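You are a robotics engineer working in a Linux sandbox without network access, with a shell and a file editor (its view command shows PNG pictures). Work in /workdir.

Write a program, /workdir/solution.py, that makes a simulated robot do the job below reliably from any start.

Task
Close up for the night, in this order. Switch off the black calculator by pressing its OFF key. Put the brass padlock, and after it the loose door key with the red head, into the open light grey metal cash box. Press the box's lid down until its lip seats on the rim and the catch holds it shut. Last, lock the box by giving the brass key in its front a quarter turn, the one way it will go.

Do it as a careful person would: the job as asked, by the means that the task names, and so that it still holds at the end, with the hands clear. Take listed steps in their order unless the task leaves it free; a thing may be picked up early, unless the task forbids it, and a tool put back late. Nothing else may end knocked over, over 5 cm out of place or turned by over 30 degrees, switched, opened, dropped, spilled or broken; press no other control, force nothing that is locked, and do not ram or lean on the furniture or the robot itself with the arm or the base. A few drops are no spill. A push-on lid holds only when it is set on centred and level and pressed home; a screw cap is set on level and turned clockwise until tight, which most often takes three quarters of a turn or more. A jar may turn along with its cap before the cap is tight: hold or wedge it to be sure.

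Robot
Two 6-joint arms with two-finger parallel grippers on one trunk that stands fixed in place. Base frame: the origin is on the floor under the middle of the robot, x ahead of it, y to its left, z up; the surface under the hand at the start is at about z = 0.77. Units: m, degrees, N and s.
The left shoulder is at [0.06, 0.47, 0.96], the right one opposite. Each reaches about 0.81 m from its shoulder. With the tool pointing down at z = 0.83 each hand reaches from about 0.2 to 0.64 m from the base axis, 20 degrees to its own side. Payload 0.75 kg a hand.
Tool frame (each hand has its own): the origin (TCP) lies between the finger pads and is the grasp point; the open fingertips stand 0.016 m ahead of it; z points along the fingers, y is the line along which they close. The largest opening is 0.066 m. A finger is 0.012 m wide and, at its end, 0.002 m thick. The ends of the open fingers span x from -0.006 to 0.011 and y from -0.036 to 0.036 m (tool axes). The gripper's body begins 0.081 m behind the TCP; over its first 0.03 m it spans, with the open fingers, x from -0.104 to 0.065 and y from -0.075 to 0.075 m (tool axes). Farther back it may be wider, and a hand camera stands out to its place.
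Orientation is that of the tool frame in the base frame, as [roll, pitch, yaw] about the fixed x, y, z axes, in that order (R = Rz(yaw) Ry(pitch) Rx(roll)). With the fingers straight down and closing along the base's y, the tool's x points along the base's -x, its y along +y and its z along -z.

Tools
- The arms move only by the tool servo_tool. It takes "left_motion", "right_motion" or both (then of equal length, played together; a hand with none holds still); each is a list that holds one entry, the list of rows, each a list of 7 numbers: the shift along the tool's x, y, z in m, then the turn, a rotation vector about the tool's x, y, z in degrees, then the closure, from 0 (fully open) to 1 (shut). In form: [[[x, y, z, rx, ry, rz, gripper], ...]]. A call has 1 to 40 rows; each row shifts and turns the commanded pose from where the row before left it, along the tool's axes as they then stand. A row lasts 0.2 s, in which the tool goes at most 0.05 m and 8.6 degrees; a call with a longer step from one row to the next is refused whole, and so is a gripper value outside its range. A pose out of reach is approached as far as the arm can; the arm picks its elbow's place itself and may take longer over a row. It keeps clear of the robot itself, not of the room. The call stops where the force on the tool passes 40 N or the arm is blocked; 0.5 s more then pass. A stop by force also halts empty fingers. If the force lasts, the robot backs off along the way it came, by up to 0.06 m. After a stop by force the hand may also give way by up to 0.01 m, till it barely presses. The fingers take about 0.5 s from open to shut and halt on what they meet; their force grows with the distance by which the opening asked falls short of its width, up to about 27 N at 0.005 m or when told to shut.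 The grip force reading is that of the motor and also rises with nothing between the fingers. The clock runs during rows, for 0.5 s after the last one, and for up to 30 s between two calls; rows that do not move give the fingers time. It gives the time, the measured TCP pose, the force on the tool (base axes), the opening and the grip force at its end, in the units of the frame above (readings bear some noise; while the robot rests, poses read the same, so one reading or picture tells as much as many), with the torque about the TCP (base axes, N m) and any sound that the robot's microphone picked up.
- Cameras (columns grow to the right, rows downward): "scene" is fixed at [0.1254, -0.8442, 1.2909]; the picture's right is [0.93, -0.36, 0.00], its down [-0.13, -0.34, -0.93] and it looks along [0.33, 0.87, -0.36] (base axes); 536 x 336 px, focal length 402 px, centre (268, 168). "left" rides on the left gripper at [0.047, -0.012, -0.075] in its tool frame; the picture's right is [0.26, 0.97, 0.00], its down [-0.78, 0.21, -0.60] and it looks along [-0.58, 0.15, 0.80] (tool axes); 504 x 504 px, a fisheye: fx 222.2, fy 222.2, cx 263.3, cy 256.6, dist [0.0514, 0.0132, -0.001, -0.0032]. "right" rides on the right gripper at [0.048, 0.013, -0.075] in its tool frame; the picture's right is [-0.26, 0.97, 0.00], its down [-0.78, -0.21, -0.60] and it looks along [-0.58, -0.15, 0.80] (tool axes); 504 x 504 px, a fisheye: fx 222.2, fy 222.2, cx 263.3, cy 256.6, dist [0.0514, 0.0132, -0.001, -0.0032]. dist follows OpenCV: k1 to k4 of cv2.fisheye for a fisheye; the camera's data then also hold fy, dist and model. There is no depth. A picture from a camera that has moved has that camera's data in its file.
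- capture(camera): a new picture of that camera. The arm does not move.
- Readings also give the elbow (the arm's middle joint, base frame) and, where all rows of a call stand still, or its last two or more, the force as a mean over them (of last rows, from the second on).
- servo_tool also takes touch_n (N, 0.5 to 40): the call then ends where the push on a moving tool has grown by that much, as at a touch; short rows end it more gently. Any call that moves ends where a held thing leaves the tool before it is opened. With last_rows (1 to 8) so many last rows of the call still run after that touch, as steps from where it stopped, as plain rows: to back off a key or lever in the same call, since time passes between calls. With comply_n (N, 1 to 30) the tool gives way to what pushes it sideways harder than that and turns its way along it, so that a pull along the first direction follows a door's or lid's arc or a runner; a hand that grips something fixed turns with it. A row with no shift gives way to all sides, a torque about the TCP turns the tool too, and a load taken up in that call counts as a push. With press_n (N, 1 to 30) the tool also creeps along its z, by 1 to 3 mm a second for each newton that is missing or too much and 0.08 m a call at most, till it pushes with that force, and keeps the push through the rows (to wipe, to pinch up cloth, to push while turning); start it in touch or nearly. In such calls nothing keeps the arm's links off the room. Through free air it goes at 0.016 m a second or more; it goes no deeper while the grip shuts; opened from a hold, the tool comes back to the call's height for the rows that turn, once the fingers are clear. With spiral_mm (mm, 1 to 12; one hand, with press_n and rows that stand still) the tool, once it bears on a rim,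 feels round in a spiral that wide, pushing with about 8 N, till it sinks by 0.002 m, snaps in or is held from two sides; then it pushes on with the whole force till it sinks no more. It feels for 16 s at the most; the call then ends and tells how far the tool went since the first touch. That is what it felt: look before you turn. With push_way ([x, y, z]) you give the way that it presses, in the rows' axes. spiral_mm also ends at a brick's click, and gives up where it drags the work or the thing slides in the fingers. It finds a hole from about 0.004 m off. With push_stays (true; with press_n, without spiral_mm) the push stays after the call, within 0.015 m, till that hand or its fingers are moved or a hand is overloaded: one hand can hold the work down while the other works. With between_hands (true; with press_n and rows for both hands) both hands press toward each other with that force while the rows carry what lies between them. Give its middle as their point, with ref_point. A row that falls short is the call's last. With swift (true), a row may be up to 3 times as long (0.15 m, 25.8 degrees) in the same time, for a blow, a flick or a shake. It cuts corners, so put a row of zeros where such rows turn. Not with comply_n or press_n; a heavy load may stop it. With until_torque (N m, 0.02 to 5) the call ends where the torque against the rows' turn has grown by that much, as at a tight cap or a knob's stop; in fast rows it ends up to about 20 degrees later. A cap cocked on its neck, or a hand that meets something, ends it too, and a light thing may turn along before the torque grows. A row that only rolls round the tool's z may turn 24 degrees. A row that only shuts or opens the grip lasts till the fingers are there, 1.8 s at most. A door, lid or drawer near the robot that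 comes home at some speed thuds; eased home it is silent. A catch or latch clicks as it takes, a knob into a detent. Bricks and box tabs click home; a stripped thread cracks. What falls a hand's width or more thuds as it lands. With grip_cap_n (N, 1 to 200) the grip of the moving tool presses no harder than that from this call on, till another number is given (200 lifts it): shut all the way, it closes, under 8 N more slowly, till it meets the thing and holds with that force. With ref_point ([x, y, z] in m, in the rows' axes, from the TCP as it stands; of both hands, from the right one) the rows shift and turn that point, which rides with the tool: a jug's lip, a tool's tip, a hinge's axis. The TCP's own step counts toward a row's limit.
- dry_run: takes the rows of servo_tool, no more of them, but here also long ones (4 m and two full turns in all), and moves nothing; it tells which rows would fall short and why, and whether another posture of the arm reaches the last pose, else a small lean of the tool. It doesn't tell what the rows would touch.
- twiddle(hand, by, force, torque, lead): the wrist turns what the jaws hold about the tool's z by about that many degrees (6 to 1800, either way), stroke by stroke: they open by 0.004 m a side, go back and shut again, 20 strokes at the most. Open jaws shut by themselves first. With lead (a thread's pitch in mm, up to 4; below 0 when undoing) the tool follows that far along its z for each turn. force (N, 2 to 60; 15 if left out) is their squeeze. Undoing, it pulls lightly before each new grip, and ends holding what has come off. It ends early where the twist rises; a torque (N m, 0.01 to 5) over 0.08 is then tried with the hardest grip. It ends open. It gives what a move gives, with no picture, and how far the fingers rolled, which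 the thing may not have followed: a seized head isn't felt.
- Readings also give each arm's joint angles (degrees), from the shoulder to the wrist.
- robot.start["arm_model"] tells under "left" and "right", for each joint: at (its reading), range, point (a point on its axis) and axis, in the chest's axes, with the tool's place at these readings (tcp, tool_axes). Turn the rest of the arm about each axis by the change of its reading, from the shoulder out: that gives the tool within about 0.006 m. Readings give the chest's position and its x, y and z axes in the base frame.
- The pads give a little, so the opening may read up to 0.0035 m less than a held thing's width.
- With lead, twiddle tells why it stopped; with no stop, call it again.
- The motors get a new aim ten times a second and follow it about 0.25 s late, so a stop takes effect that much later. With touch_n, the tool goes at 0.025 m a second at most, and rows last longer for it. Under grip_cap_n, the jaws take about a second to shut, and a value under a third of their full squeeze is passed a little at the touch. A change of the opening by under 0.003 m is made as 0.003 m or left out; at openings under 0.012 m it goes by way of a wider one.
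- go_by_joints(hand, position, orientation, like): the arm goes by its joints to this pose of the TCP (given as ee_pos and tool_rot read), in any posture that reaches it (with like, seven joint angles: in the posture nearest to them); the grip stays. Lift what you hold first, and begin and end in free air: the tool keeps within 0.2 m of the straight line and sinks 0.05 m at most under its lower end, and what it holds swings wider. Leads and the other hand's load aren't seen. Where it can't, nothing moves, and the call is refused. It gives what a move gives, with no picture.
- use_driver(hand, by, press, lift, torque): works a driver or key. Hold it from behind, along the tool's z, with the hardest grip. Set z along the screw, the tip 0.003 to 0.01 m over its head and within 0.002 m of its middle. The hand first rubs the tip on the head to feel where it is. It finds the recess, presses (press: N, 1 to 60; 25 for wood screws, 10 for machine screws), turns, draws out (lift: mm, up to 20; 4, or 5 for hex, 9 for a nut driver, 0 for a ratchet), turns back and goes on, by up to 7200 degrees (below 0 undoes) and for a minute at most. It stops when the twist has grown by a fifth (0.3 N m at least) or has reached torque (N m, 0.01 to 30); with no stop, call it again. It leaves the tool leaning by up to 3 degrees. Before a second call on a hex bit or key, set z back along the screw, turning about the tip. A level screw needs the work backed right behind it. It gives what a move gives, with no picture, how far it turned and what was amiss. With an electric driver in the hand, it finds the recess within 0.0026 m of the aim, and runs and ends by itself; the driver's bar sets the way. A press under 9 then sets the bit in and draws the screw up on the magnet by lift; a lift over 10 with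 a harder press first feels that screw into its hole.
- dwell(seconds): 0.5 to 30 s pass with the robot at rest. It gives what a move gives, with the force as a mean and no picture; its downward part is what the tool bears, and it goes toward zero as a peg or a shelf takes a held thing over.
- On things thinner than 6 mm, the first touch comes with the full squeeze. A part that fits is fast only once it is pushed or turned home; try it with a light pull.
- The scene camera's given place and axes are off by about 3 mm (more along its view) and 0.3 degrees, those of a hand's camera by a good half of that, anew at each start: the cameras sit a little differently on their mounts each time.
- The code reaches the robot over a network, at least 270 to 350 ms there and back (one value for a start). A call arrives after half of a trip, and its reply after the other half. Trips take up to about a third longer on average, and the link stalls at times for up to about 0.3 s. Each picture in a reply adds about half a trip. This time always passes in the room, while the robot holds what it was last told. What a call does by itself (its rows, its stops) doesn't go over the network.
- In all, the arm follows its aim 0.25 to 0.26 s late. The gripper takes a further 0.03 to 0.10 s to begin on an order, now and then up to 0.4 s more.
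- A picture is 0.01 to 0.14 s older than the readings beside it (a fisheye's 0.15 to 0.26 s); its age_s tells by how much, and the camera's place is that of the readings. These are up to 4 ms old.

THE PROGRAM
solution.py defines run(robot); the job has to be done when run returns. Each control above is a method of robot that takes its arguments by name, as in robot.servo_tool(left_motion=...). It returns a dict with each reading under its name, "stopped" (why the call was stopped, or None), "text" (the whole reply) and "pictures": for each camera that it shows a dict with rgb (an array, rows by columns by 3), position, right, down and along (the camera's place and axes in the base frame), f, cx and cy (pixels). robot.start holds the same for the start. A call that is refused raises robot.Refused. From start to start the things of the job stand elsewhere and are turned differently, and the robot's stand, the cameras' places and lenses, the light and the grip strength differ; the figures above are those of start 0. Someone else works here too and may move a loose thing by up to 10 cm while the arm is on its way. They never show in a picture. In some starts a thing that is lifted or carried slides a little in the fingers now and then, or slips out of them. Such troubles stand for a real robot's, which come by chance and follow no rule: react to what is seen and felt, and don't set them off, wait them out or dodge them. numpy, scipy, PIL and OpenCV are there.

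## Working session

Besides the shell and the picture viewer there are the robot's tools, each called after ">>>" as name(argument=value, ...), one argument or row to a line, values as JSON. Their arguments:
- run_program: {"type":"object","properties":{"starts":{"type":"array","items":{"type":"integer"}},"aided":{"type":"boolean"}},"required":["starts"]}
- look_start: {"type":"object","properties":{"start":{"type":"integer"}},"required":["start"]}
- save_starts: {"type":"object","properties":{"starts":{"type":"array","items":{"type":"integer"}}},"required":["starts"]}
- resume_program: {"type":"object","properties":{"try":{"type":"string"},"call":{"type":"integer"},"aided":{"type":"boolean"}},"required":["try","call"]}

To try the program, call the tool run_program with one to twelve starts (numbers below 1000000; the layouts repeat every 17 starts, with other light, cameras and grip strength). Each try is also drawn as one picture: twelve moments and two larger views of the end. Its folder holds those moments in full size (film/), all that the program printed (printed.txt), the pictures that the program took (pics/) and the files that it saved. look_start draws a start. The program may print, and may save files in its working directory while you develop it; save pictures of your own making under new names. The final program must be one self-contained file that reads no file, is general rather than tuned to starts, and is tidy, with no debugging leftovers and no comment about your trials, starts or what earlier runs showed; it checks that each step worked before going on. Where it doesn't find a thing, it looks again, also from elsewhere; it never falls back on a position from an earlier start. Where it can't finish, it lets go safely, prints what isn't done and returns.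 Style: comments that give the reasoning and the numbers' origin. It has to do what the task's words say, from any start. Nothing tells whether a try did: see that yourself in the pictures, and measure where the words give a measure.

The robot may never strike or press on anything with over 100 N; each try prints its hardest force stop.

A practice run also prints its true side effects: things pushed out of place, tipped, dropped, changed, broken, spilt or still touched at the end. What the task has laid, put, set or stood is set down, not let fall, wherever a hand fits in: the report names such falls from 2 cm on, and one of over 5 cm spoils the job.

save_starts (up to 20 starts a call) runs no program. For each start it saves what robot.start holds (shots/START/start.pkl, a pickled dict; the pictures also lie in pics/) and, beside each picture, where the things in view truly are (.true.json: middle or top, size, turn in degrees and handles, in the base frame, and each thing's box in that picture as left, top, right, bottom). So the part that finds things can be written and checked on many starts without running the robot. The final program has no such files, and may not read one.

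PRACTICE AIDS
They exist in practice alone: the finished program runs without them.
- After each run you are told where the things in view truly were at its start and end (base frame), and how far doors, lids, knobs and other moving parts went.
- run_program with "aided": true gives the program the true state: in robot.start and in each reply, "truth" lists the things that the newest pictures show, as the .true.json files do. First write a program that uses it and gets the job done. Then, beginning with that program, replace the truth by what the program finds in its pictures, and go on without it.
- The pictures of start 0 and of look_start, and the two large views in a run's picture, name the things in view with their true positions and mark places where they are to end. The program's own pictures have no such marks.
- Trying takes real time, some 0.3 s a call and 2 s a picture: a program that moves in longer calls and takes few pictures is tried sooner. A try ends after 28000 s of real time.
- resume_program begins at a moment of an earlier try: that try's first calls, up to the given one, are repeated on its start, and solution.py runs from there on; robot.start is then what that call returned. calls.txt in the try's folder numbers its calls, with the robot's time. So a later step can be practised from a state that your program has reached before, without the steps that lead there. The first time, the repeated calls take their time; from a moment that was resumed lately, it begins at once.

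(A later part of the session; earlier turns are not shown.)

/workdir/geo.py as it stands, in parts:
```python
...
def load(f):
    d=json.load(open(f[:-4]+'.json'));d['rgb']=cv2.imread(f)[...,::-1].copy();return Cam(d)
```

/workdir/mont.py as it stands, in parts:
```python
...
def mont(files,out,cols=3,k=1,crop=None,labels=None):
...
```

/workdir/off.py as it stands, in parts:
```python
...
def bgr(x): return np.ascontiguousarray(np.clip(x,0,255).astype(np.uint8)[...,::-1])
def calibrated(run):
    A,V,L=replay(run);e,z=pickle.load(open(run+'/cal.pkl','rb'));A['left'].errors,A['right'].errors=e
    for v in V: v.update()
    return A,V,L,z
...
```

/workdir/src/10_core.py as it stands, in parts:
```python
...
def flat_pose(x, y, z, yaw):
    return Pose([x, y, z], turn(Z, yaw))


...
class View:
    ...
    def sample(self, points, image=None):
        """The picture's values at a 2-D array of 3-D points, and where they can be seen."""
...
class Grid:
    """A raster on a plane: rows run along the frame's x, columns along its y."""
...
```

```bash
cd /workdir && ls && cat src/10_core.py
```

```text
__pycache__
cal0.pkl
devarm.py
geo.py
kin.py
mont.py
off.py
pics
reg.py
runs
shots
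solution.py
src
start0
v
import cv2
import numpy as np
from scipy.optimize import least_squares, minimize

TABLE_Z = 0.77          # given height of the table; the calibration refines it
JOINTS = [0, 1, 3, 4, 5, 6]     # the third of the seven joint readings is a dummy
WRIST = 0.20            # wrist centre to TCP, from the arm model
TIP = 0.016             # the fingertips stand this far ahead of the TCP
OPEN = 0.066            # largest opening
DOWN = np.diag([-1.0, 1.0, -1.0])   # fingers down, closing along the base's y
X, Y, Z = np.eye(3)


class Failed(Exception):
    """A step could not be done; the text says why."""


# ------------------------------------------------------------------ geometry

def rot(vector):
    """Rotation matrix of a rotation vector in radians."""
    return cv2.Rodrigues(np.asarray(vector, float))[0]


def rotvec(matrix):
    """Rotation vector in radians; unlike cv2.Rodrigues, exact for tiny turns too."""
    v = 0.5 * np.array([matrix[2, 1] - matrix[1, 2], matrix[0, 2] - matrix[2, 0],
                        matrix[1, 0] - matrix[0, 1]])
    sine, cosine = np.linalg.norm(v), 0.5 * (np.trace(matrix) - 1)
    if cosine < -0.99:
        return cv2.Rodrigues(matrix)[0].ravel()
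    return v * (np.arctan2(sine, cosine) / sine if sine > 1e-9 else 1.0)


def turn(axis, degrees):
    return rot(np.radians(degrees) * np.asarray(axis, float))


def unit(v):
    return v / np.linalg.norm(v, axis=-1, keepdims=True)


def heading(v):
    return float(np.degrees(np.arctan2(v[1], v[0])))


def wrap(degrees):
    return (degrees + 180.0) % 360.0 - 180.0


def square_up(matrix):
    """The rotation nearest to a matrix of rounded axes."""
    u, _, v = np.linalg.svd(np.asarray(matrix, float))
    return u @ v


class Pose:
    """A frame: origin p and axes R (columns)."""

    def __init__(self, p, R):
        self.p, self.R = np.asarray(p, float), np.asarray(R, float)

    def __matmul__(self, other):
        return Pose(self.at(other.p), self.R @ other.R)

    def inverse(self):
        return Pose(-self.p @ self.R, self.R.T)

    def at(self, local):
        return self.p + np.asarray(local, float) @ self.R.T

    def local(self, point):
        return (np.asarray(point, float) - self.p) @ self.R

    def shifted(self, by):
        return Pose(self.p + by, self.R)

    @property
    def yaw(self):
        return heading(self.R[:, 0])


def flat_pose(x, y, z, yaw):
    return Pose([x, y, z], turn(Z, yaw))


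class Chain:
    """Kinematics of one arm from the robot's arm model; joint angles in radians."""

    def __init__(self, model, chest):
        self.zero = np.radians(model["at"])[JOINTS]
        self.limits = np.radians(model["range"])[JOINTS]
        self.points = chest.at(np.array(model["point"])[JOINTS])
        self.axes = unit(np.array(model["axis"])[JOINTS] @ chest.R.T)
        self.tool = chest @ Pose(model["tcp"], square_up(np.transpose(model["tool_axes"])))
        self.shoulder = self.points[1]

    def forward(self, q):
        """The tool's pose, and each joint's axis and a point on it."""
        moved, axes, points = Pose(np.zeros(3), np.eye(3)), [], []
        for axis, point, angle in zip(self.axes, self.points, q - self.zero):
            axes.append(moved.R @ axis)
            points.append(moved.at(point))
            R = rot(axis * angle)
            moved = moved @ Pose(point - R @ point, R)
        return moved @ self.tool, np.array(axes), np.array(points)

    def inverse(self, pose, q):
        """Joint angles near q that give the pose, or None."""
        for _ in range(40):
            tool, axes, points = self.forward(q)
            error = np.r_[pose.p - tool.p, rotvec(pose.R @ tool.R.T)]
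            if np.abs(error).max() < 1e-5:
                return q
            J = np.vstack([np.cross(axes, tool.p - points).T, axes.T])
            step = np.linalg.solve(J.T @ J + 1e-6 * np.eye(6), J.T @ error)
            q = q + step * min(1.0, 0.3 / np.abs(step).max())
        return None


# ------------------------------------------------------------------- cameras

class View:
    """A hand camera's picture. Its pose follows the arm's calibration."""

    def __init__(self, picture, arm):
        self.rgb, self.arm, self.q = np.asarray(picture["rgb"]), arm, arm.q.copy()
        self.f = np.array([picture["f"], picture.get("fy", picture["f"])])
        self.centre = np.array([picture["cx"], picture["cy"]])
        self.dist = np.asarray(picture["dist"], float)
        axes = square_up(np.transpose([picture["right"], picture["down"], picture["along"]]))
        read = Pose(picture["position"], axes)
        self.on_tool = arm.chain.forward(self.q)[0].inverse() @ read
        self.pose = read
        self.free = self._not_gripper(arm.read, arm.gap)
        self.update()

    def update(self):
        """Place the camera by the present calibration, and note how it depends on that."""
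        tool, axes, points = self.arm.chain.forward(self.q + self.arm.errors[:6])
        mount = self.arm.errors[6:]
        self.pose = tool @ Pose(self.on_tool.p + mount[:3], rot(mount[3:]) @ self.on_tool.R)
        self.sensitivity = np.zeros((6, 12))
        self.sensitivity[:, :6] = np.vstack([np.cross(axes, self.pose.p - points).T, axes.T])
        self.sensitivity[:3, 6:9] = self.sensitivity[3:, 9:] = tool.R

    def _stretch(self, angle):
        a2, k = np.minimum(angle, 1.5) ** 2, self.dist
        return 1 + a2 * (k[0] + a2 * (k[1] + a2 * (k[2] + a2 * k[3])))

    def project(self, points):
        c = self.pose.local(points)
        r = np.hypot(c[..., 0], c[..., 1]) + 1e-12
        angle = np.arctan2(r, c[..., 2])
        return c[..., :2] * (angle * self._stretch(angle) / r)[..., None] * self.f + self.centre

    def _not_gripper(self, tool, gap):
        """Mask of the pixels that show the room: inside the lens's circle, off the hand."""
        free = np.zeros(self.rgb.shape[:2], np.uint8)
        cv2.circle(free, tuple(int(c) for c in self.centre), int(1.18 * self.f[0]), 255, -1)
        # A finger's hull in tool axes, traced from its outline: (x range, y range, z).
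        sections = [((-0.008, 0.009), (-0.002, 0.005), 0.019),
                    ((-0.012, 0.017), (-0.002, 0.040), -0.040),
                    ((-0.018, 0.020), (-0.003, 0.040), -0.082)]
        share = np.linspace(0, 1, 6)[:, None, None, None]
        for side in (-1, 1):
            hull = np.array([[x, side * (gap / 2 + y), z]
                             for xs, ys, z in sections for x in xs for y in ys])
            dense = (hull[:, None] * share + hull[None] * (1 - share)).reshape(-1, 3)
            outline = cv2.convexHull(self.project(tool.at(dense)).astype(np.int32))
            cv2.fillConvexPoly(free, outline, 0)
        body = self.project(tool.at([[-0.035, y, -0.058] for y in np.linspace(-0.2, 0.2, 41)]))
        body = np.vstack([body[np.argsort(body[:, 0])], [[900, 900], [-400, 900]]])
        cv2.fillPoly(free, [body.astype(np.int32)], 0)
        return free

    def sample(self, points, image=None):
        """The picture's values at a 2-D array of 3-D points, and where they can be seen."""
        uv = self.project(points).astype(np.float32)
        image = self.rgb if image is None else image
        values = cv2.remap(image, uv[..., 0], uv[..., 1], cv2.INTER_LINEAR)
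        seen = cv2.remap(self.free, uv[..., 0], uv[..., 1], cv2.INTER_NEAREST) > 0
        return values.astype(np.float32), seen


class Grid:
    """A raster on a plane: rows run along the frame's x, columns along its y."""

    def __init__(self, frame, x_range, y_range, step):
        self.frame, self.step = frame, step
        self.xs = np.arange(x_range[0], x_range[1] + step / 2, step)
        self.ys = np.arange(y_range[0], y_range[1] + step / 2, step)
        self.x, self.y = np.meshgrid(self.xs, self.ys, indexing="ij")
        self.points = frame.at(np.dstack([self.x, self.y, 0 * self.x]))

    def point(self, row, column):
        x, y = self.xs[0] + row * self.step, self.ys[0] + column * self.step
        return self.frame.at(np.stack([x, y, 0 * x], -1))


def table_grid(z, step):
    """All of the table that the arms can work on."""
    return Grid(flat_pose(0, 0, z, 0), (0.2, 0.86), (-0.6, 0.4), step)


def blur(image, sigma):
    return cv2.GaussianBlur(np.asarray(image, np.float32), (0, 0), sigma)


# --------------------------------------------------------------- calibration

class Calibration:
    """Finds each arm's joint offsets and camera mount, and the table's height.

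    The readings are degrees off, but nearly all of that is a fixed offset per joint. Patches
    of the table's pattern are matched between pictures, and the offsets are those that bring
    each patch's rays to one point of the table.
    """

    # Expected size of the errors: six joints, then the mount's shift (m) and turn.
    SPREAD = np.r_[np.radians([1.5, 0.5, 0.7, 4, 3, 3]), [0.001, 0.001, 0.002],
                   np.radians([0.15] * 3)]
    PATCH = 14          # half a patch's side in mm: large enough to be unique in lace

    def __init__(self, arms):
        self.arms, self.z = arms, TABLE_Z
        self.views, self.ties = [], []

    def _pattern(self, view, grid):
        """The table as seen from above, shading removed, where the picture is sharp enough."""
        grey, seen = view.sample(grid.points, cv2.cvtColor(view.rgb, cv2.COLOR_RGB2GRAY))
        pixel = ((grid.points - view.pose.p) ** 2).sum(-1) / (view.pose.p[2] - self.z) / view.f[0]
        seen &= pixel < 0.0035
        grey = np.log(grey + 10)
        return (blur(grey, 1.2) - blur(grey, 6)) * seen, seen

    def _match(self, first, second, reach):
        """Rows and columns of the same patches in two patterns, at most `reach` mm apart."""
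        h = self.PATCH
        both = cv2.erode((first[1] & second[1]).astype(np.uint8),
                         np.ones((2 * h + 1, 2 * h + 1), np.uint8), borderValue=0)
        corners = cv2.goodFeaturesToTrack(first[0], 120, 0.05, 16, mask=both, blockSize=15)
        padded, pairs = np.pad(second[0], reach + h), []
        for c, r in [] if corners is None else corners[:, 0].astype(int):
            s = cv2.matchTemplate(padded[r:r + 2 * (reach + h) + 1, c:c + 2 * (reach + h) + 1],
                                  first[0][r - h:r + h + 1, c - h:c + h + 1], cv2.TM_CCOEFF_NORMED)
            _, best, _, (j, i) = cv2.minMaxLoc(s)
            if best > 0.6 and 0 < i < 2 * reach and 0 < j < 2 * reach:
                pairs.append([r, c, r + i - reach + peak(s[i - 1:i + 2, j]),
                              c + j - reach + peak(s[i, j - 1:j + 2])])
        if len(pairs) < 12:
            return None
        pairs = np.array(pairs)
        # Lace repeats itself, and not all is flat: keep the patches that moved together.
        _, agree = cv2.estimateAffine2D(pairs[:, :2].copy(), pairs[:, 2:].copy(),
                                        ransacReprojThreshold=3)
        return pairs[agree[:, 0] > 0] if agree.sum() >= 12 else None

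    def _tie(self, view, others, patterns, grid, reach):
        """Tie a view to the two others that share most of the table's pattern with it."""
        own = patterns[view]
        for other in sorted(others, key=lambda v: -np.abs(own[0][patterns[v][1]]).sum())[:2]:
            pairs = self._match(own, patterns[other], reach)
            if pairs is not None:
                self.ties.append((view, view.pose.local(grid.point(pairs[:, 0], pairs[:, 1])),
                                  other, other.pose.local(grid.point(pairs[:, 2], pairs[:, 3]))))

    def _landing(self, view, rays):
        """Where rays meet the table, and the derivative of that by the 25 unknowns."""
        d = rays @ view.pose.R.T
        d = d * ((self.z - view.pose.p[2]) / d[:, 2:])
        by_shift = np.concatenate([np.tile(np.eye(2), (len(d), 1, 1)),
                                   (-d[:, :2] / d[:, 2:])[..., None]], 2)
        by_turn = by_shift @ np.stack([np.cross(axis, d) for axis in np.eye(3)], 2)
        J, first = np.zeros((len(d), 2, 25)), 12 * self.arms.index(view.arm)
        J[..., first:first + 12] = np.concatenate([by_shift, by_turn], 2) @ view.sensitivity
        J[..., 24] = -by_shift[..., 2]
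        return (view.pose.p + d)[:, :2], J

    def _solve(self):
        """Robust Gauss-Newton, trusting far-off patches less from round to round."""
        prior = 1 / np.r_[self.SPREAD, self.SPREAD, 0.005] ** 2
        misses = [np.zeros(0)]
        for tolerance in (0.03, 0.03, 0.01, 0.005, 0.002, 0.001, 0.001, 0.001):
            state = np.r_[self.arms[0].errors, self.arms[1].errors, self.z - TABLE_Z]
            H, g, misses = np.diag(prior), prior * state, [np.zeros(0)]
            for a, rays_a, b, rays_b in self.ties:
                (pa, Ja), (pb, Jb) = self._landing(a, rays_a), self._landing(b, rays_b)
                miss = np.linalg.norm(pa - pb, axis=1)
                # A pair's patches share their errors: it counts as ten readings of 0.4 mm.
                weight = 10 / len(miss) / 0.0004 ** 2 / (1 + (miss / tolerance) ** 2) ** 2
                H += np.einsum("n,nab,nac->bc", weight, Ja - Jb, Ja - Jb)
                g += np.einsum("n,nab,na->b", weight, Ja - Jb, pa - pb)
                misses.append(miss)
            state -= np.linalg.solve(H, g)
            self.arms[0].errors, self.arms[1].errors = state[:12], state[12:24]
            self.z = TABLE_Z + state[24]
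            for view in self.views:
                view.update()
        return np.concatenate(misses)

    def fit(self, views):
        """Calibrate with these further views; True if each arm's views then agree."""
        self.views += views
        for reach in (50, 8):       # 6 degrees at 0.4 m are 42 mm; then again, straightened
            grid = table_grid(self.z, 0.001)
            patterns = {view: self._pattern(view, grid) for view in self.views}
            self.ties = []
            for view in self.views:
                self._tie(view, [v for v in self.views if v is not view], patterns, grid, reach)
            misses = self._solve()
        tied = [{v for tie in self.ties for v in tie[::2] if v.arm is arm} for arm in self.arms]
        return min(map(len, tied)) >= 3 and np.median(misses) < 0.001


def peak(three):
    """Offset of the top of the parabola through three samples from the middle one."""
    return 0.5 * (three[2] - three[0]) / (2 * three[1] - three[0] - three[2] + 1e-9)
```

```bash
cd /workdir && cat src/20_arm.py && cat solution.py && cat devarm.py && cat off.py && cat mont.py && ls runs
```

```text
# --------------------------------------------------------------------- arms

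class Arm:
    """One arm. Poses given to it and by it are true ones, corrected by the calibration."""

    REACH = 0.585       # shoulder to wrist; the links make 0.606, where the arm is singular

    def __init__(self, robot, side):
        self.robot, self.side, start = robot, side, robot.start
        chest = Pose(start["chest position"], square_up(np.transpose(start["chest axes"])))
        self.chain = Chain(start["arm_model"][side], chest)
        self.errors = np.zeros(12)
        self.opening = OPEN
        self._take(start)

    def _take(self, reply):
        roll, pitch, yaw = reply[self.side + "_tool_rot"]
        self.read = Pose(reply[self.side + "_ee_pos"],
                         turn(Z, yaw) @ turn(Y, pitch) @ turn(X, roll))
        self.q = np.radians(reply[self.side + "_joint angles"])[JOINTS]
        self.gap = reply[self.side + "_finger_gap"]
        self.reply = reply
        return reply

    @property
    def pose(self):
        true, read = self.chain.forward(self.q + self.errors[:6])[0], self.chain.forward(self.q)[0]
        return true @ read.inverse() @ self.read

    def look(self):
        """A picture, taken once the hand has stood still for longer than a picture's age."""
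        self._take(self.robot.dwell(seconds=0.5))
        return View(self.robot.capture(camera=self.side)["pictures"][self.side], self)

    def joints_for(self, pose):
        """True joint angles for a pose, elbow up and forearm unflipped; None if out of reach."""
        out = pose.at([0, 0, -WRIST]) - self.chain.shoulder
        if np.linalg.norm(out) > self.REACH:
            return None
        q = np.radians([heading(out) * np.sign(self.chain.axes[0, 2]), 30, 70, 0, 60, 0])
        seed, axes, _ = self.chain.forward(q)
        x = seed.R.T @ pose.R[:, 0]
        q[5] = np.arctan2(x[1], x[0]) * np.sign(axes[5] @ seed.R[:, 2])
        q = self.chain.inverse(pose, q)
        if q is None:
            return None
        q = np.radians(wrap(np.degrees(q)))
        low, high = self.chain.limits.T + self.errors[:6]
        margin = np.radians(4)
        fits = np.all((q > low + margin) & (q < high - margin))
        return q if fits and q[4] > np.radians(10) and abs(q[3]) < np.radians(120) else None

    def leaning(self, point, R, least=0):
        """The pose at a point with axes R, leant away from the shoulder as far as reach needs."""
        across = unit(np.cross(np.asarray(point) - self.chain.shoulder, Z))
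        for lean in range(least, 66, 2):
            pose = Pose(point, turn(across, lean) @ R)
            if np.linalg.norm(pose.at([0, 0, -WRIST]) - self.chain.shoulder) < self.REACH - 0.015:
                return pose
        raise Failed(f"{np.round(point, 2)} is out of the {self.side} arm's reach")

    def _rows(self, targets, step):
        """Rows through the targets: straight in position, by the joints in orientation."""
        here, q, last, rows = self.pose, self.q + self.errors[:6], self.read, []
        for target in targets:
            goal = self.joints_for(target)
            if goal is None:
                raise Failed(f"the {self.side} arm cannot take the pose at {target.p.round(2)}")
            start, between = q, [self.chain.forward(q + s * (goal - q))[0].R
                                 for s in np.linspace(0, 1, 7)]
            swing = sum(np.linalg.norm(rotvec(a.T @ b)) for a, b in zip(between, between[1:]))
            count = int(max(np.linalg.norm(target.p - here.p) / step, np.degrees(swing) / 6)) + 1
            for s in np.arange(1, count + 1) / count:
                guess = start + s * (goal - start)
                q = self.chain.inverse(Pose(here.p + s * (target.p - here.p),
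                                            self.chain.forward(guess)[0].R), guess)
                q = guess if q is None else q
                reading = self.chain.forward(q - self.errors[:6])[0]
                shift = last.inverse() @ reading
                # A row may go 0.05 m and 8.6 degrees at most.
                parts = int(max(np.linalg.norm(shift.p) / 0.045,
                                np.degrees(np.linalg.norm(rotvec(shift.R))) / 8)) + 1
                spin = rotvec(shift.R) / parts
                for k in range(parts):
                    rows.append([*(rot(-k * spin) @ shift.p / parts), *np.degrees(spin)])
                last = reading
            here = target
        return rows

    def _play(self, rows, **options):
        closure = float(np.clip(1 - self.opening / OPEN, 0, 1))
        rows = [[float(x) for x in row] + [closure] for row in rows]
        for first in range(0, len(rows), 40):
            self._take(self.robot.servo_tool(**{self.side + "_motion": [rows[first:first + 40]]},
                                             **options))
            if self.reply["stopped"]:
                break
        return self.reply

    def move(self, *targets, step=0.03, **options):
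        """One pass through the targets, `step` metres a row. The joints trail by millimetres."""
        return self._play(self._rows(targets, step), **options)

    def miss(self, target):
        """How far the TCP is from a target; a degree counts as a millimetre."""
        here = self.pose
        return max(np.linalg.norm(target.p - here.p),
                   0.001 * np.degrees(np.linalg.norm(rotvec(target.R @ here.R.T))))

    def go(self, *targets, within=0.005, step=0.03):
        """Move through free air, then add what is missing till the last target is met."""
        self.move(*targets, step=step)
        for _ in range(5):
            if self.miss(targets[-1]) < within:
                return
            if self.reply["stopped"] and self.miss(targets[-1]) > 0.03:
                break
            self.move(targets[-1], step=step)
        if self.miss(targets[-1]) > within + 0.01:
            raise Failed(f"the {self.side} hand is held up on its way to {targets[-1].p.round(2)}")

    def grip(self, opening, **options):
        """Set the opening with the arm at rest; the opening that results."""
        self.opening = opening
        self._play([[0] * 6] * 2, **options)
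        return self.gap


import sys,glob,pickle;sys.path.insert(0,'/workdir')
exec(''.join(open(f).read() for f in sorted(glob.glob('/workdir/src/*.py'))))
from devarm import Rec
np.set_printoptions(precision=4,suppress=True,linewidth=200)
def tr(robot,*names,cam='scene'):
    T=robot.capture(camera=cam)['truth']
    return [(t['name'],t.get('now'),t['centre']) for t in T if t['name'] in names and 'centre' in t]
def lidframe(box,th): return box@Pose([.086,0,.056],turn(Y,th))
def fork(box,th,a,b):
    F=lidframe(box,th);a,b=np.radians([a,b])
    z=np.array([np.cos(a)*np.sin(b),-np.cos(a)*np.cos(b),np.sin(a)]);y=-unit(Z-z*z[2])
    return F@Pose([-.135,.11,.01],np.c_[np.cross(y,z),y,z])
def run(robot):
    robot=Rec(robot)
    s0=pickle.load(open('/workdir/shots/0/start.pkl','rb'))
    robot.start={**s0,**robot.start}
    try: main(robot)
    finally: robot.save()
def st(l): return l.pose.p,l.reply['left_ft_force'],l.reply['stopped'],l.gap,{k:v for k,v in l.reply.items() if not k.startswith(('left','right','chest','text','clock','stopped','truth','pictures'))}

def bow(v,guess):
    g=Grid(flat_pose(*guess,0),(-.03,.03),(-.03,.03),.0004);im,seen=v.sample(g.points)
    m=((im[...,1]-im[...,2])/(im.sum(2)+30)>.14).astype(np.uint8)
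    d=cv2.distanceTransform(m,cv2.DIST_L2,5);r,c=np.unravel_index(blur(d,2).argmax(),d.shape)
    return g.point(r,c),d.max()*g.step
def main(robot):
    l=Arm(robot,'left');r=Arm(robot,'right')
    (l.errors,r.errors),z=pickle.load(open('/workdir/cal0.pkl','rb'))
    R=turn(Y,-30)@DOWN;corner=np.array([.008,0,.016])
    b,rad=bow(l.look(),[.397,.073,.805]);print(b,rad)
    at=lambda y,z:Pose(b+[-.001,y,z]-R@corner,R)
    l.opening=.036
    l.go(at(-.012,.02),within=.002);b,rad=bow(l.look(),b);print(b,rad)
    def show(): print((l.pose.at(corner)-b)*1000,st(l)[1:],tr(robot,'cash box key',cam='left'))
    l.go(at(-.012,.007),within=.001);show()
    for zz in[0,-.004,-.008,-.012]:
        l.move(at(-.012,zz),step=.002);show()
    l.move(at(-.015,-.012),step=.002);show()
    l.go(at(0,-.012),within=.0015);show()
    l.grip(0);show();tr(robot)
    P=at(0,-.012);c=b
    l.move(Pose(c+turn(X,-6)@(P.p-c),turn(X,-6)@P.R));show()
    l.grip(.03);show()
    l.go(at(0,.03));show()
import numpy as np, pickle, time
from scipy.spatial.transform import Rotation as Ro
np.set_printoptions(precision=4,suppress=True,linewidth=200)
DOWN=np.diag([-1.,1,-1])
def rz(a): return Ro.from_euler('z',a,degrees=True).as_matrix()
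def ry(a): return Ro.from_euler('y',a,degrees=True).as_matrix()
def rx(a): return Ro.from_euler('x',a,degrees=True).as_matrix()
class Rec:
    def __init__(s,r): s.r=r;s.start=r.start;s.Refused=r.Refused;s.log=[('start',{},r.start)]
    def __getattr__(s,n):
        def f(**k):
            o=getattr(s.r,n)(**k);s.log.append((n,k,o));return o
        return f
    def save(s): pickle.dump(s.log,open('log.pkl','wb'))
class Arm:
    def __init__(s,robot,h):
        s.r=robot;s.h=h;s.take(robot.start);s.g=0;s.sh=np.array([.06,.47 if h=='left' else -.47,.96]);s.v=False
    def take(s,o):
        s.o=o;s.p=np.array(o[s.h+'_ee_pos']);s.R=Ro.from_euler('xyz',o[s.h+'_tool_rot'],degrees=True).as_matrix()
    def go(s,p,R,g=None,step=0.03,**k):
        if g is not None: s.g=g
        p=np.array(p,float);rv=Ro.from_matrix(s.R.T@R).as_rotvec(degrees=True)
        n=int(max(1,np.ceil(np.linalg.norm(p-s.p)/step),np.ceil(np.linalg.norm(rv)/7)))
        rows=[];Rc=s.R.copy();dR=Ro.from_rotvec(rv/n,degrees=True).as_matrix()
        for i in range(n):
            rows.append([*(Rc.T@(p-s.p)/n),*(rv/n),s.g]);Rc=Rc@dR
        o=s.r.servo_tool(**{s.h+'_motion':[[list(map(float,r)) for r in rows]]},**k)
        s.take(o)
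        if s.v or o['stopped']: print('go',p,'->',(s.p-p)*1000,Ro.from_matrix(s.R@R.T).as_rotvec(degrees=True).round(1),o['stopped'],o[s.h+'_ft_force'],o[s.h+'_finger_gap'],o['clock'])
        return o
    def lean(s,p,yaw=0,least=0):
        p=np.array(p);d=p-s.sh;hd=np.degrees(np.arctan2(d[1],d[0]))
        for t in range(least,80):
            R=rz(hd)@ry(-t)@rz(yaw-hd)@DOWN
            if np.linalg.norm(p-.2*R[:,2]-s.sh)<.575: return R
    def snap(s,tag=''):
        return s.r.capture(camera=s.h)
"""offline helpers"""
import glob,pickle,json,os,sys,time
exec(''.join(open(f).read() for f in sorted(glob.glob('/workdir/src/*.py'))))
from mont import mont
np.set_printoptions(precision=4,suppress=True,linewidth=200)
class FakeArm:
    def __init__(s,st,h):
        s.side=h;s.chain=Chain(st['arm_model'][h],Pose(st['chest position'],square_up(np.transpose(st['chest axes']))));s.errors=np.zeros(12)
    def take(s,o):
        h=s.side;s.q=np.radians(o[h+'_joint angles'])[JOINTS];r,p,y=o[h+'_tool_rot'];s.read=Pose(o[h+'_ee_pos'],turn(Z,y)@turn(Y,p)@turn(X,r));s.gap=o[h+'_finger_gap']
def replay(run):
    L=pickle.load(open(run+'/log.pkl','rb'));A={h:FakeArm(L[0][2],h) for h in('left','right')};V=[]
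    for i,(n,k,o) in enumerate(L):
        if 'right_ee_pos' in o:
            for a in A.values(): a.take(o)
        for h,d in o.get('pictures',{}).items():
            if h!='scene':
                v=View(d,A[h]);v.truth=o.get('truth');v.call=i;v.tool=A[h].read;V.append(v)
    return A,V,L
def bgr(x): return np.ascontiguousarray(np.clip(x,0,255).astype(np.uint8)[...,::-1])
def calibrated(run):
    A,V,L=replay(run);e,z=pickle.load(open(run+'/cal.pkl','rb'));A['left'].errors,A['right'].errors=e
    for v in V: v.update()
    return A,V,L,z
def ruler(g,img,every=.01):
    im=bgr(img)
    for k in np.arange(np.ceil(g.xs[0]/every),np.floor(g.xs[-1]/every)+1):
        r=int(round((k*every-g.xs[0])/g.step));ov=im.copy();cv2.line(ov,(0,r),(im.shape[1],r),(0,255,0) if k else (0,0,255));im=cv2.addWeighted(im,.65,ov,.35,0);cv2.putText(im,'%d'%round(k*every*1000),(0,r),0,.35,(255,255,0))
    for k in np.arange(np.ceil(g.ys[0]/every),np.floor(g.ys[-1]/every)+1):
        c=int(round((k*every-g.ys[0])/g.step));ov=im.copy();cv2.line(ov,(c,0),(c,im.shape[0]),(0,255,0) if k else (0,0,255));im=cv2.addWeighted(im,.65,ov,.35,0);cv2.putText(im,'%d'%round(k*every*1000),(c,im.shape[0]-3),0,.35,(255,255,0))
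    return im
import cv2,numpy as np,sys,glob,os
def mont(files,out,cols=3,k=1,crop=None,labels=None):
    ims=[]
    for j,f in enumerate(files):
        i=cv2.imread(f) if isinstance(f,str) else f.copy()
        if crop: i=i[crop[1]:crop[3],crop[0]:crop[2]]
        if k!=1: i=cv2.resize(i,None,fx=k,fy=k,interpolation=cv2.INTER_CUBIC if k>1 else cv2.INTER_AREA)
        i=np.ascontiguousarray(i)
        t=labels[j] if labels else (os.path.basename(f)[:-4] if isinstance(f,str) else str(j))
        cv2.putText(i,t,(5,18),0,0.55,(0,255,255),2)
        ims.append(i)
    h=max(i.shape[0] for i in ims);w=max(i.shape[1] for i in ims)
    ims=[cv2.copyMakeBorder(i,0,h-i.shape[0],0,w-i.shape[1],0) for i in ims]
    while len(ims)%cols: ims.append(np.zeros_like(ims[0]))
    cv2.imwrite(out,np.vstack([np.hstack(ims[i:i+cols]) for i in range(0,len(ims),cols)]))
if __name__=='__main__':
    mont(sys.argv[4:],sys.argv[1],int(sys.argv[2]),float(sys.argv[3]))
002_start9
003_start0
004_start16
004_start4
004_start7
005_start0
006_start0
007_start0
```

View /workdir/start0/pics/000_scene.png

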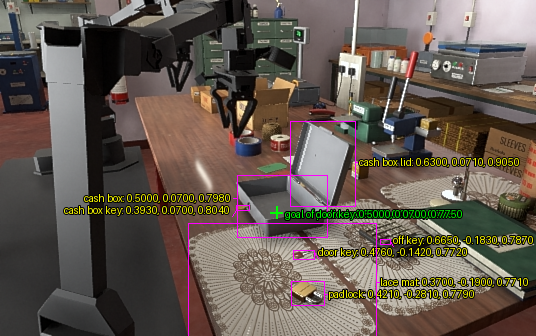

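```bash
cd /workdir && ls runs/004_start7 runs/005_start0 && cat shots/0/pics/*scene.true.json | python3 -c "
import json,sys
d=json.load(sys.stdin)
print(type(d))
for t in (d if isinstance(d,list) else d.get('things',d)): print(t)
"
```

```text
runs/004_start7:
ba.pkl
cal.pkl
calls.txt
film
film.png
log.pkl
pics
printed.txt
solution.py

runs/005_start0:
cal.pkl
calls.txt
film
film.png
log.pkl
pics
printed.txt
solution.py
<class 'dict'>
{'name': 'off key', 'centre': [0.665, -0.183, 0.787], 'handles': [[0.665, -0.183, 0.789]], 'moves': 'slides', 'axis': [0.0, 0.0, -1.0], 'now': -0.0, 'shut_open': [0.0, 0.002], 'box': [380, 239, 390, 244]}
{'name': 'padlock', 'centre': [0.421, -0.281, 0.779], 'size': [0.04, 0.062, 0.015], 'yaw': -155.0, 'tilt': 0, 'foot_top_z': [0.771, 0.786], 'box': [291, 281, 324, 305]}
{'name': 'cash box', 'top': [0.5, 0.07, 0.775], 'size': [0.229, 0.147], 'yaw': -90.0}
{'name': 'door key', 'centre': [0.476, -0.142, 0.772], 'size': [0.05, 0.023, 0.002], 'yaw': 3.0, 'tilt': 0, 'foot_top_z': [0.771, 0.774], 'box': [293, 250, 314, 259]}
{'name': 'cash box lid', 'centre': [0.63, 0.071, 0.905], 'handles': [[0.636, 0.072, 0.991]], 'moves': 'turns', 'axis': [0.0, 1.0, -0.01], 'pivot': [0.586, 0.07, 0.826], 'now': 105.0, 'shut_open': [0.0, 105.0], 'box': [290, 121, 355, 206]}
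{'name': 'cash box key', 'centre': [0.393, 0.07, 0.804], 'handles': [[0.391, 0.07, 0.804]], 'moves': 'turns', 'axis': [1.0, 0.0, 0.0], 'pivot': [0.412, 0.07, 0.804], 'now': 90.0, 'shut_open': [0.0, 90.0], 'box': [236, 205, 249, 210]}
{'name': 'lace mat', 'centre': [0.37, -0.19, 0.771], 'size': [0.45, 0.27, 0.001], 'yaw': -89.0, 'tilt': 0, 'foot_top_z': [0.77, 0.771], 'box': [188, 223, 376, 336]}
{'name': 'cash box', 'centre': [0.5, 0.07, 0.798], 'size': [0.25, 0.168, 0.053], 'yaw': -90.0, 'tilt': 1, 'foot_top_z': [0.77, 0.825], 'box': [237, 175, 327, 237]}
```

```bash
cd /workdir && cat > /tmp/a.py <<'E'
from off import *
A,V,L,z=calibrated('runs/005_start0')
print(len(V),[(v.arm.side,v.call) for v in V],z)
mont([bgr(v.rgb) for v in V[2:11]],'v/a.png',3,0.8)
E
python3 -c "exec(open('/tmp/a.py').read())"
```

```text
14 [('right', 0), ('left', 0), ('left', 3), ('left', 6), ('left', 9), ('left', 12), ('right', 16), ('right', 19), ('right', 22), ('right', 25), ('right', 28), ('left', 33), ('left', 37), ('left', 53)] 0.7712963698771652
```

View /workdir/v/a.png

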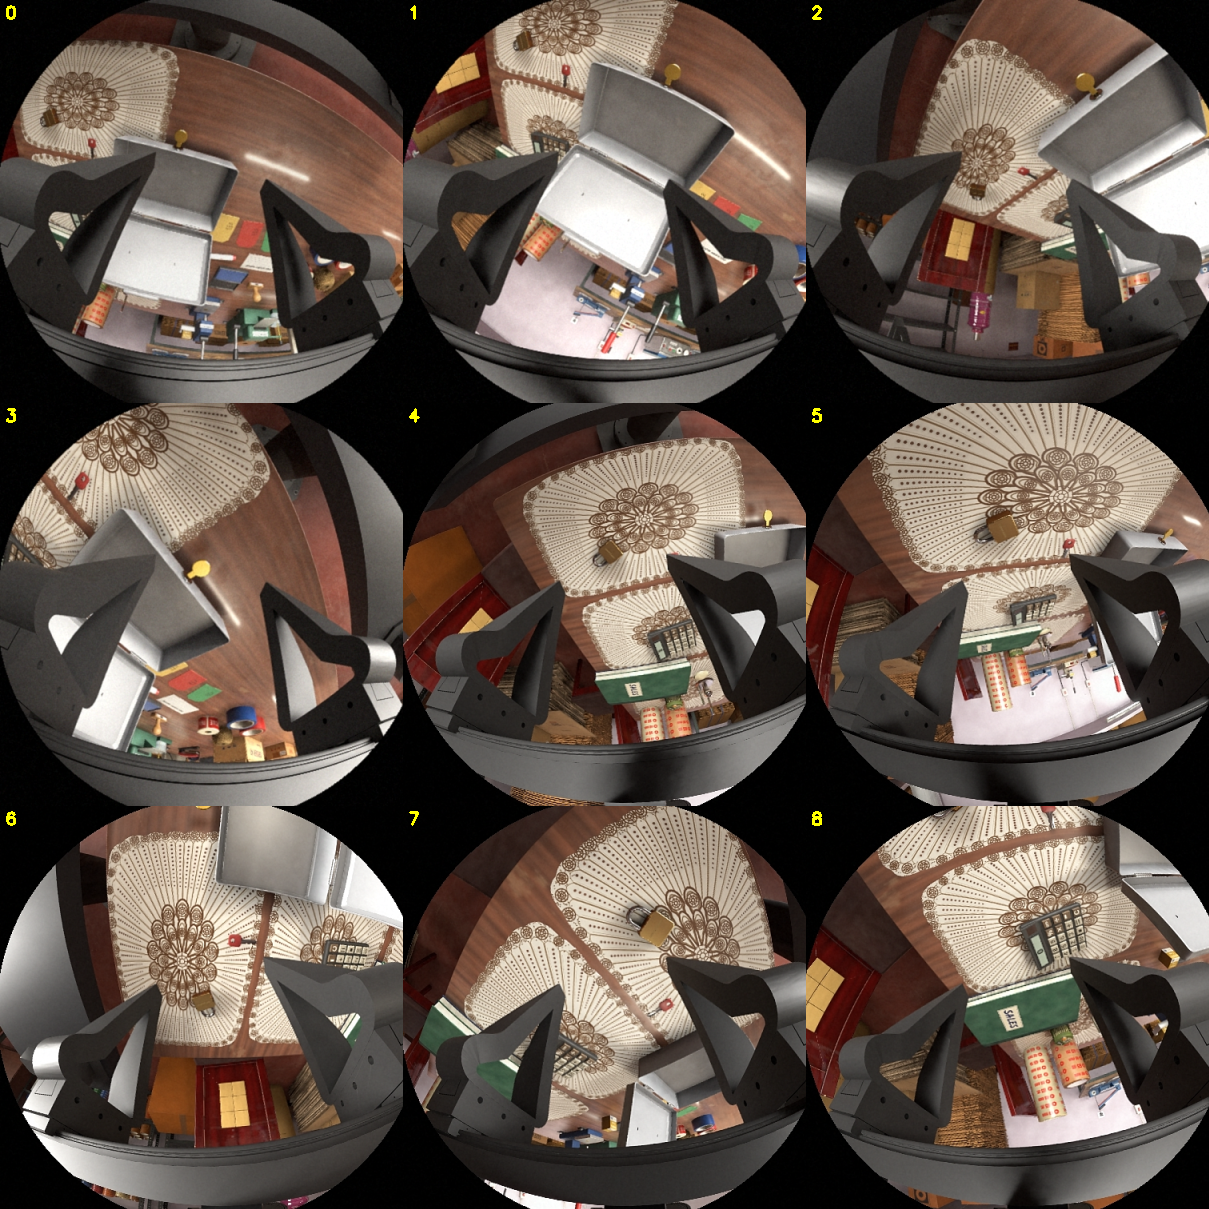

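```bash
cd /workdir && sed -n 1,80p runs/004_start7/solution.py; cat > /tmp/a.py <<'E'
from off import *
ims=[];lab=[]
for s in (7,4,16):
    A,V,L,z=calibrated('runs/004_start%d'%s)
    T=[t for t in json.load(open(glob.glob('shots/%d/pics/*scene.true.json'%s)[0]))['things'] if t['name']=='off key'] if 0 else None
    off=[t for v in V for t in (v.truth or []) if t['name']=='off key'][0]['handles'][0]
    for i in range(12,18):
        v=V[i];g=Grid(flat_pose(off[0],off[1],z+.018,9),(-.04,.13),(-.08,.09),.0008)
        im,seen=v.sample(g.points);ims.append(bgr(im*(.5+.5*seen[...,None])));lab.append('%d %d'%(s,i))
mont(ims,'v/a.png',6,1,labels=lab)
E
python3 -c "exec(open('/tmp/a.py').read())"
```

```text
import sys;sys.path.insert(0,'/workdir')
from devarm import *
def run(robot):
    robot=Rec(robot)
    r=Arm(robot,'right');l=Arm(robot,'left')
    b=[t for t in robot.start['truth'] if t['name']=='cash box' and 'centre' in t][0]['centre']
    o=np.array([b[0]-.5,b[1]-.07,0])
    l.go([.3,.35,1.1],DOWN)
    for p,yaw,t in [([.35,-.2,1.05],0,0),([.45,-.25,.98],0,0),([.4,-.12,.95],0,0),([.35,-.3,.92],0,0),([.42,-.2,.88],60,0),([.42,-.2,.88],-60,0),([.42,-.2,.88],150,0),([.42,-.2,.88],0,30),([.47,-.15,.82],0,0),([.4,-.2,.82],0,0),([.3,-.15,.82],0,0),([.55,-.2,.93],0,0),([.62,-.19,.88],0,0),([.66,-.185,.83],0,0),([.66,-.185,.83],30,0),([.66,-.185,.83],-60,0),([.5,-.2,.98],0,0),([.43,-.05,.98],0,0),([.46,0.02,.88],0,0),([.42,-.2,1.0],0,0)]:
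        p=p+o;R=r.lean(p,yaw,t);r.go(p,R);r.go(p,R);r.go(p,R);r.snap()
    r.go([.3,-.4,1.1],DOWN)
    for p,yaw,t in [([.35,.1,1.05],0,0),([.42,.03,1.0],0,0),([.36,-.05,.95],0,0),([.35,.07,.9],0,0),([.37,.07,.86],0,30),([.38,.07,.845],0,40),([.36,.12,.9],-30,10),([.45,.15,1.05],0,0),([.58,.2,1.05],0,0)]:
        p=p+o;R=l.lean(p,yaw,t);l.go(p,R);l.go(p,R);l.go(p,R);l.snap()
    robot.save()
```

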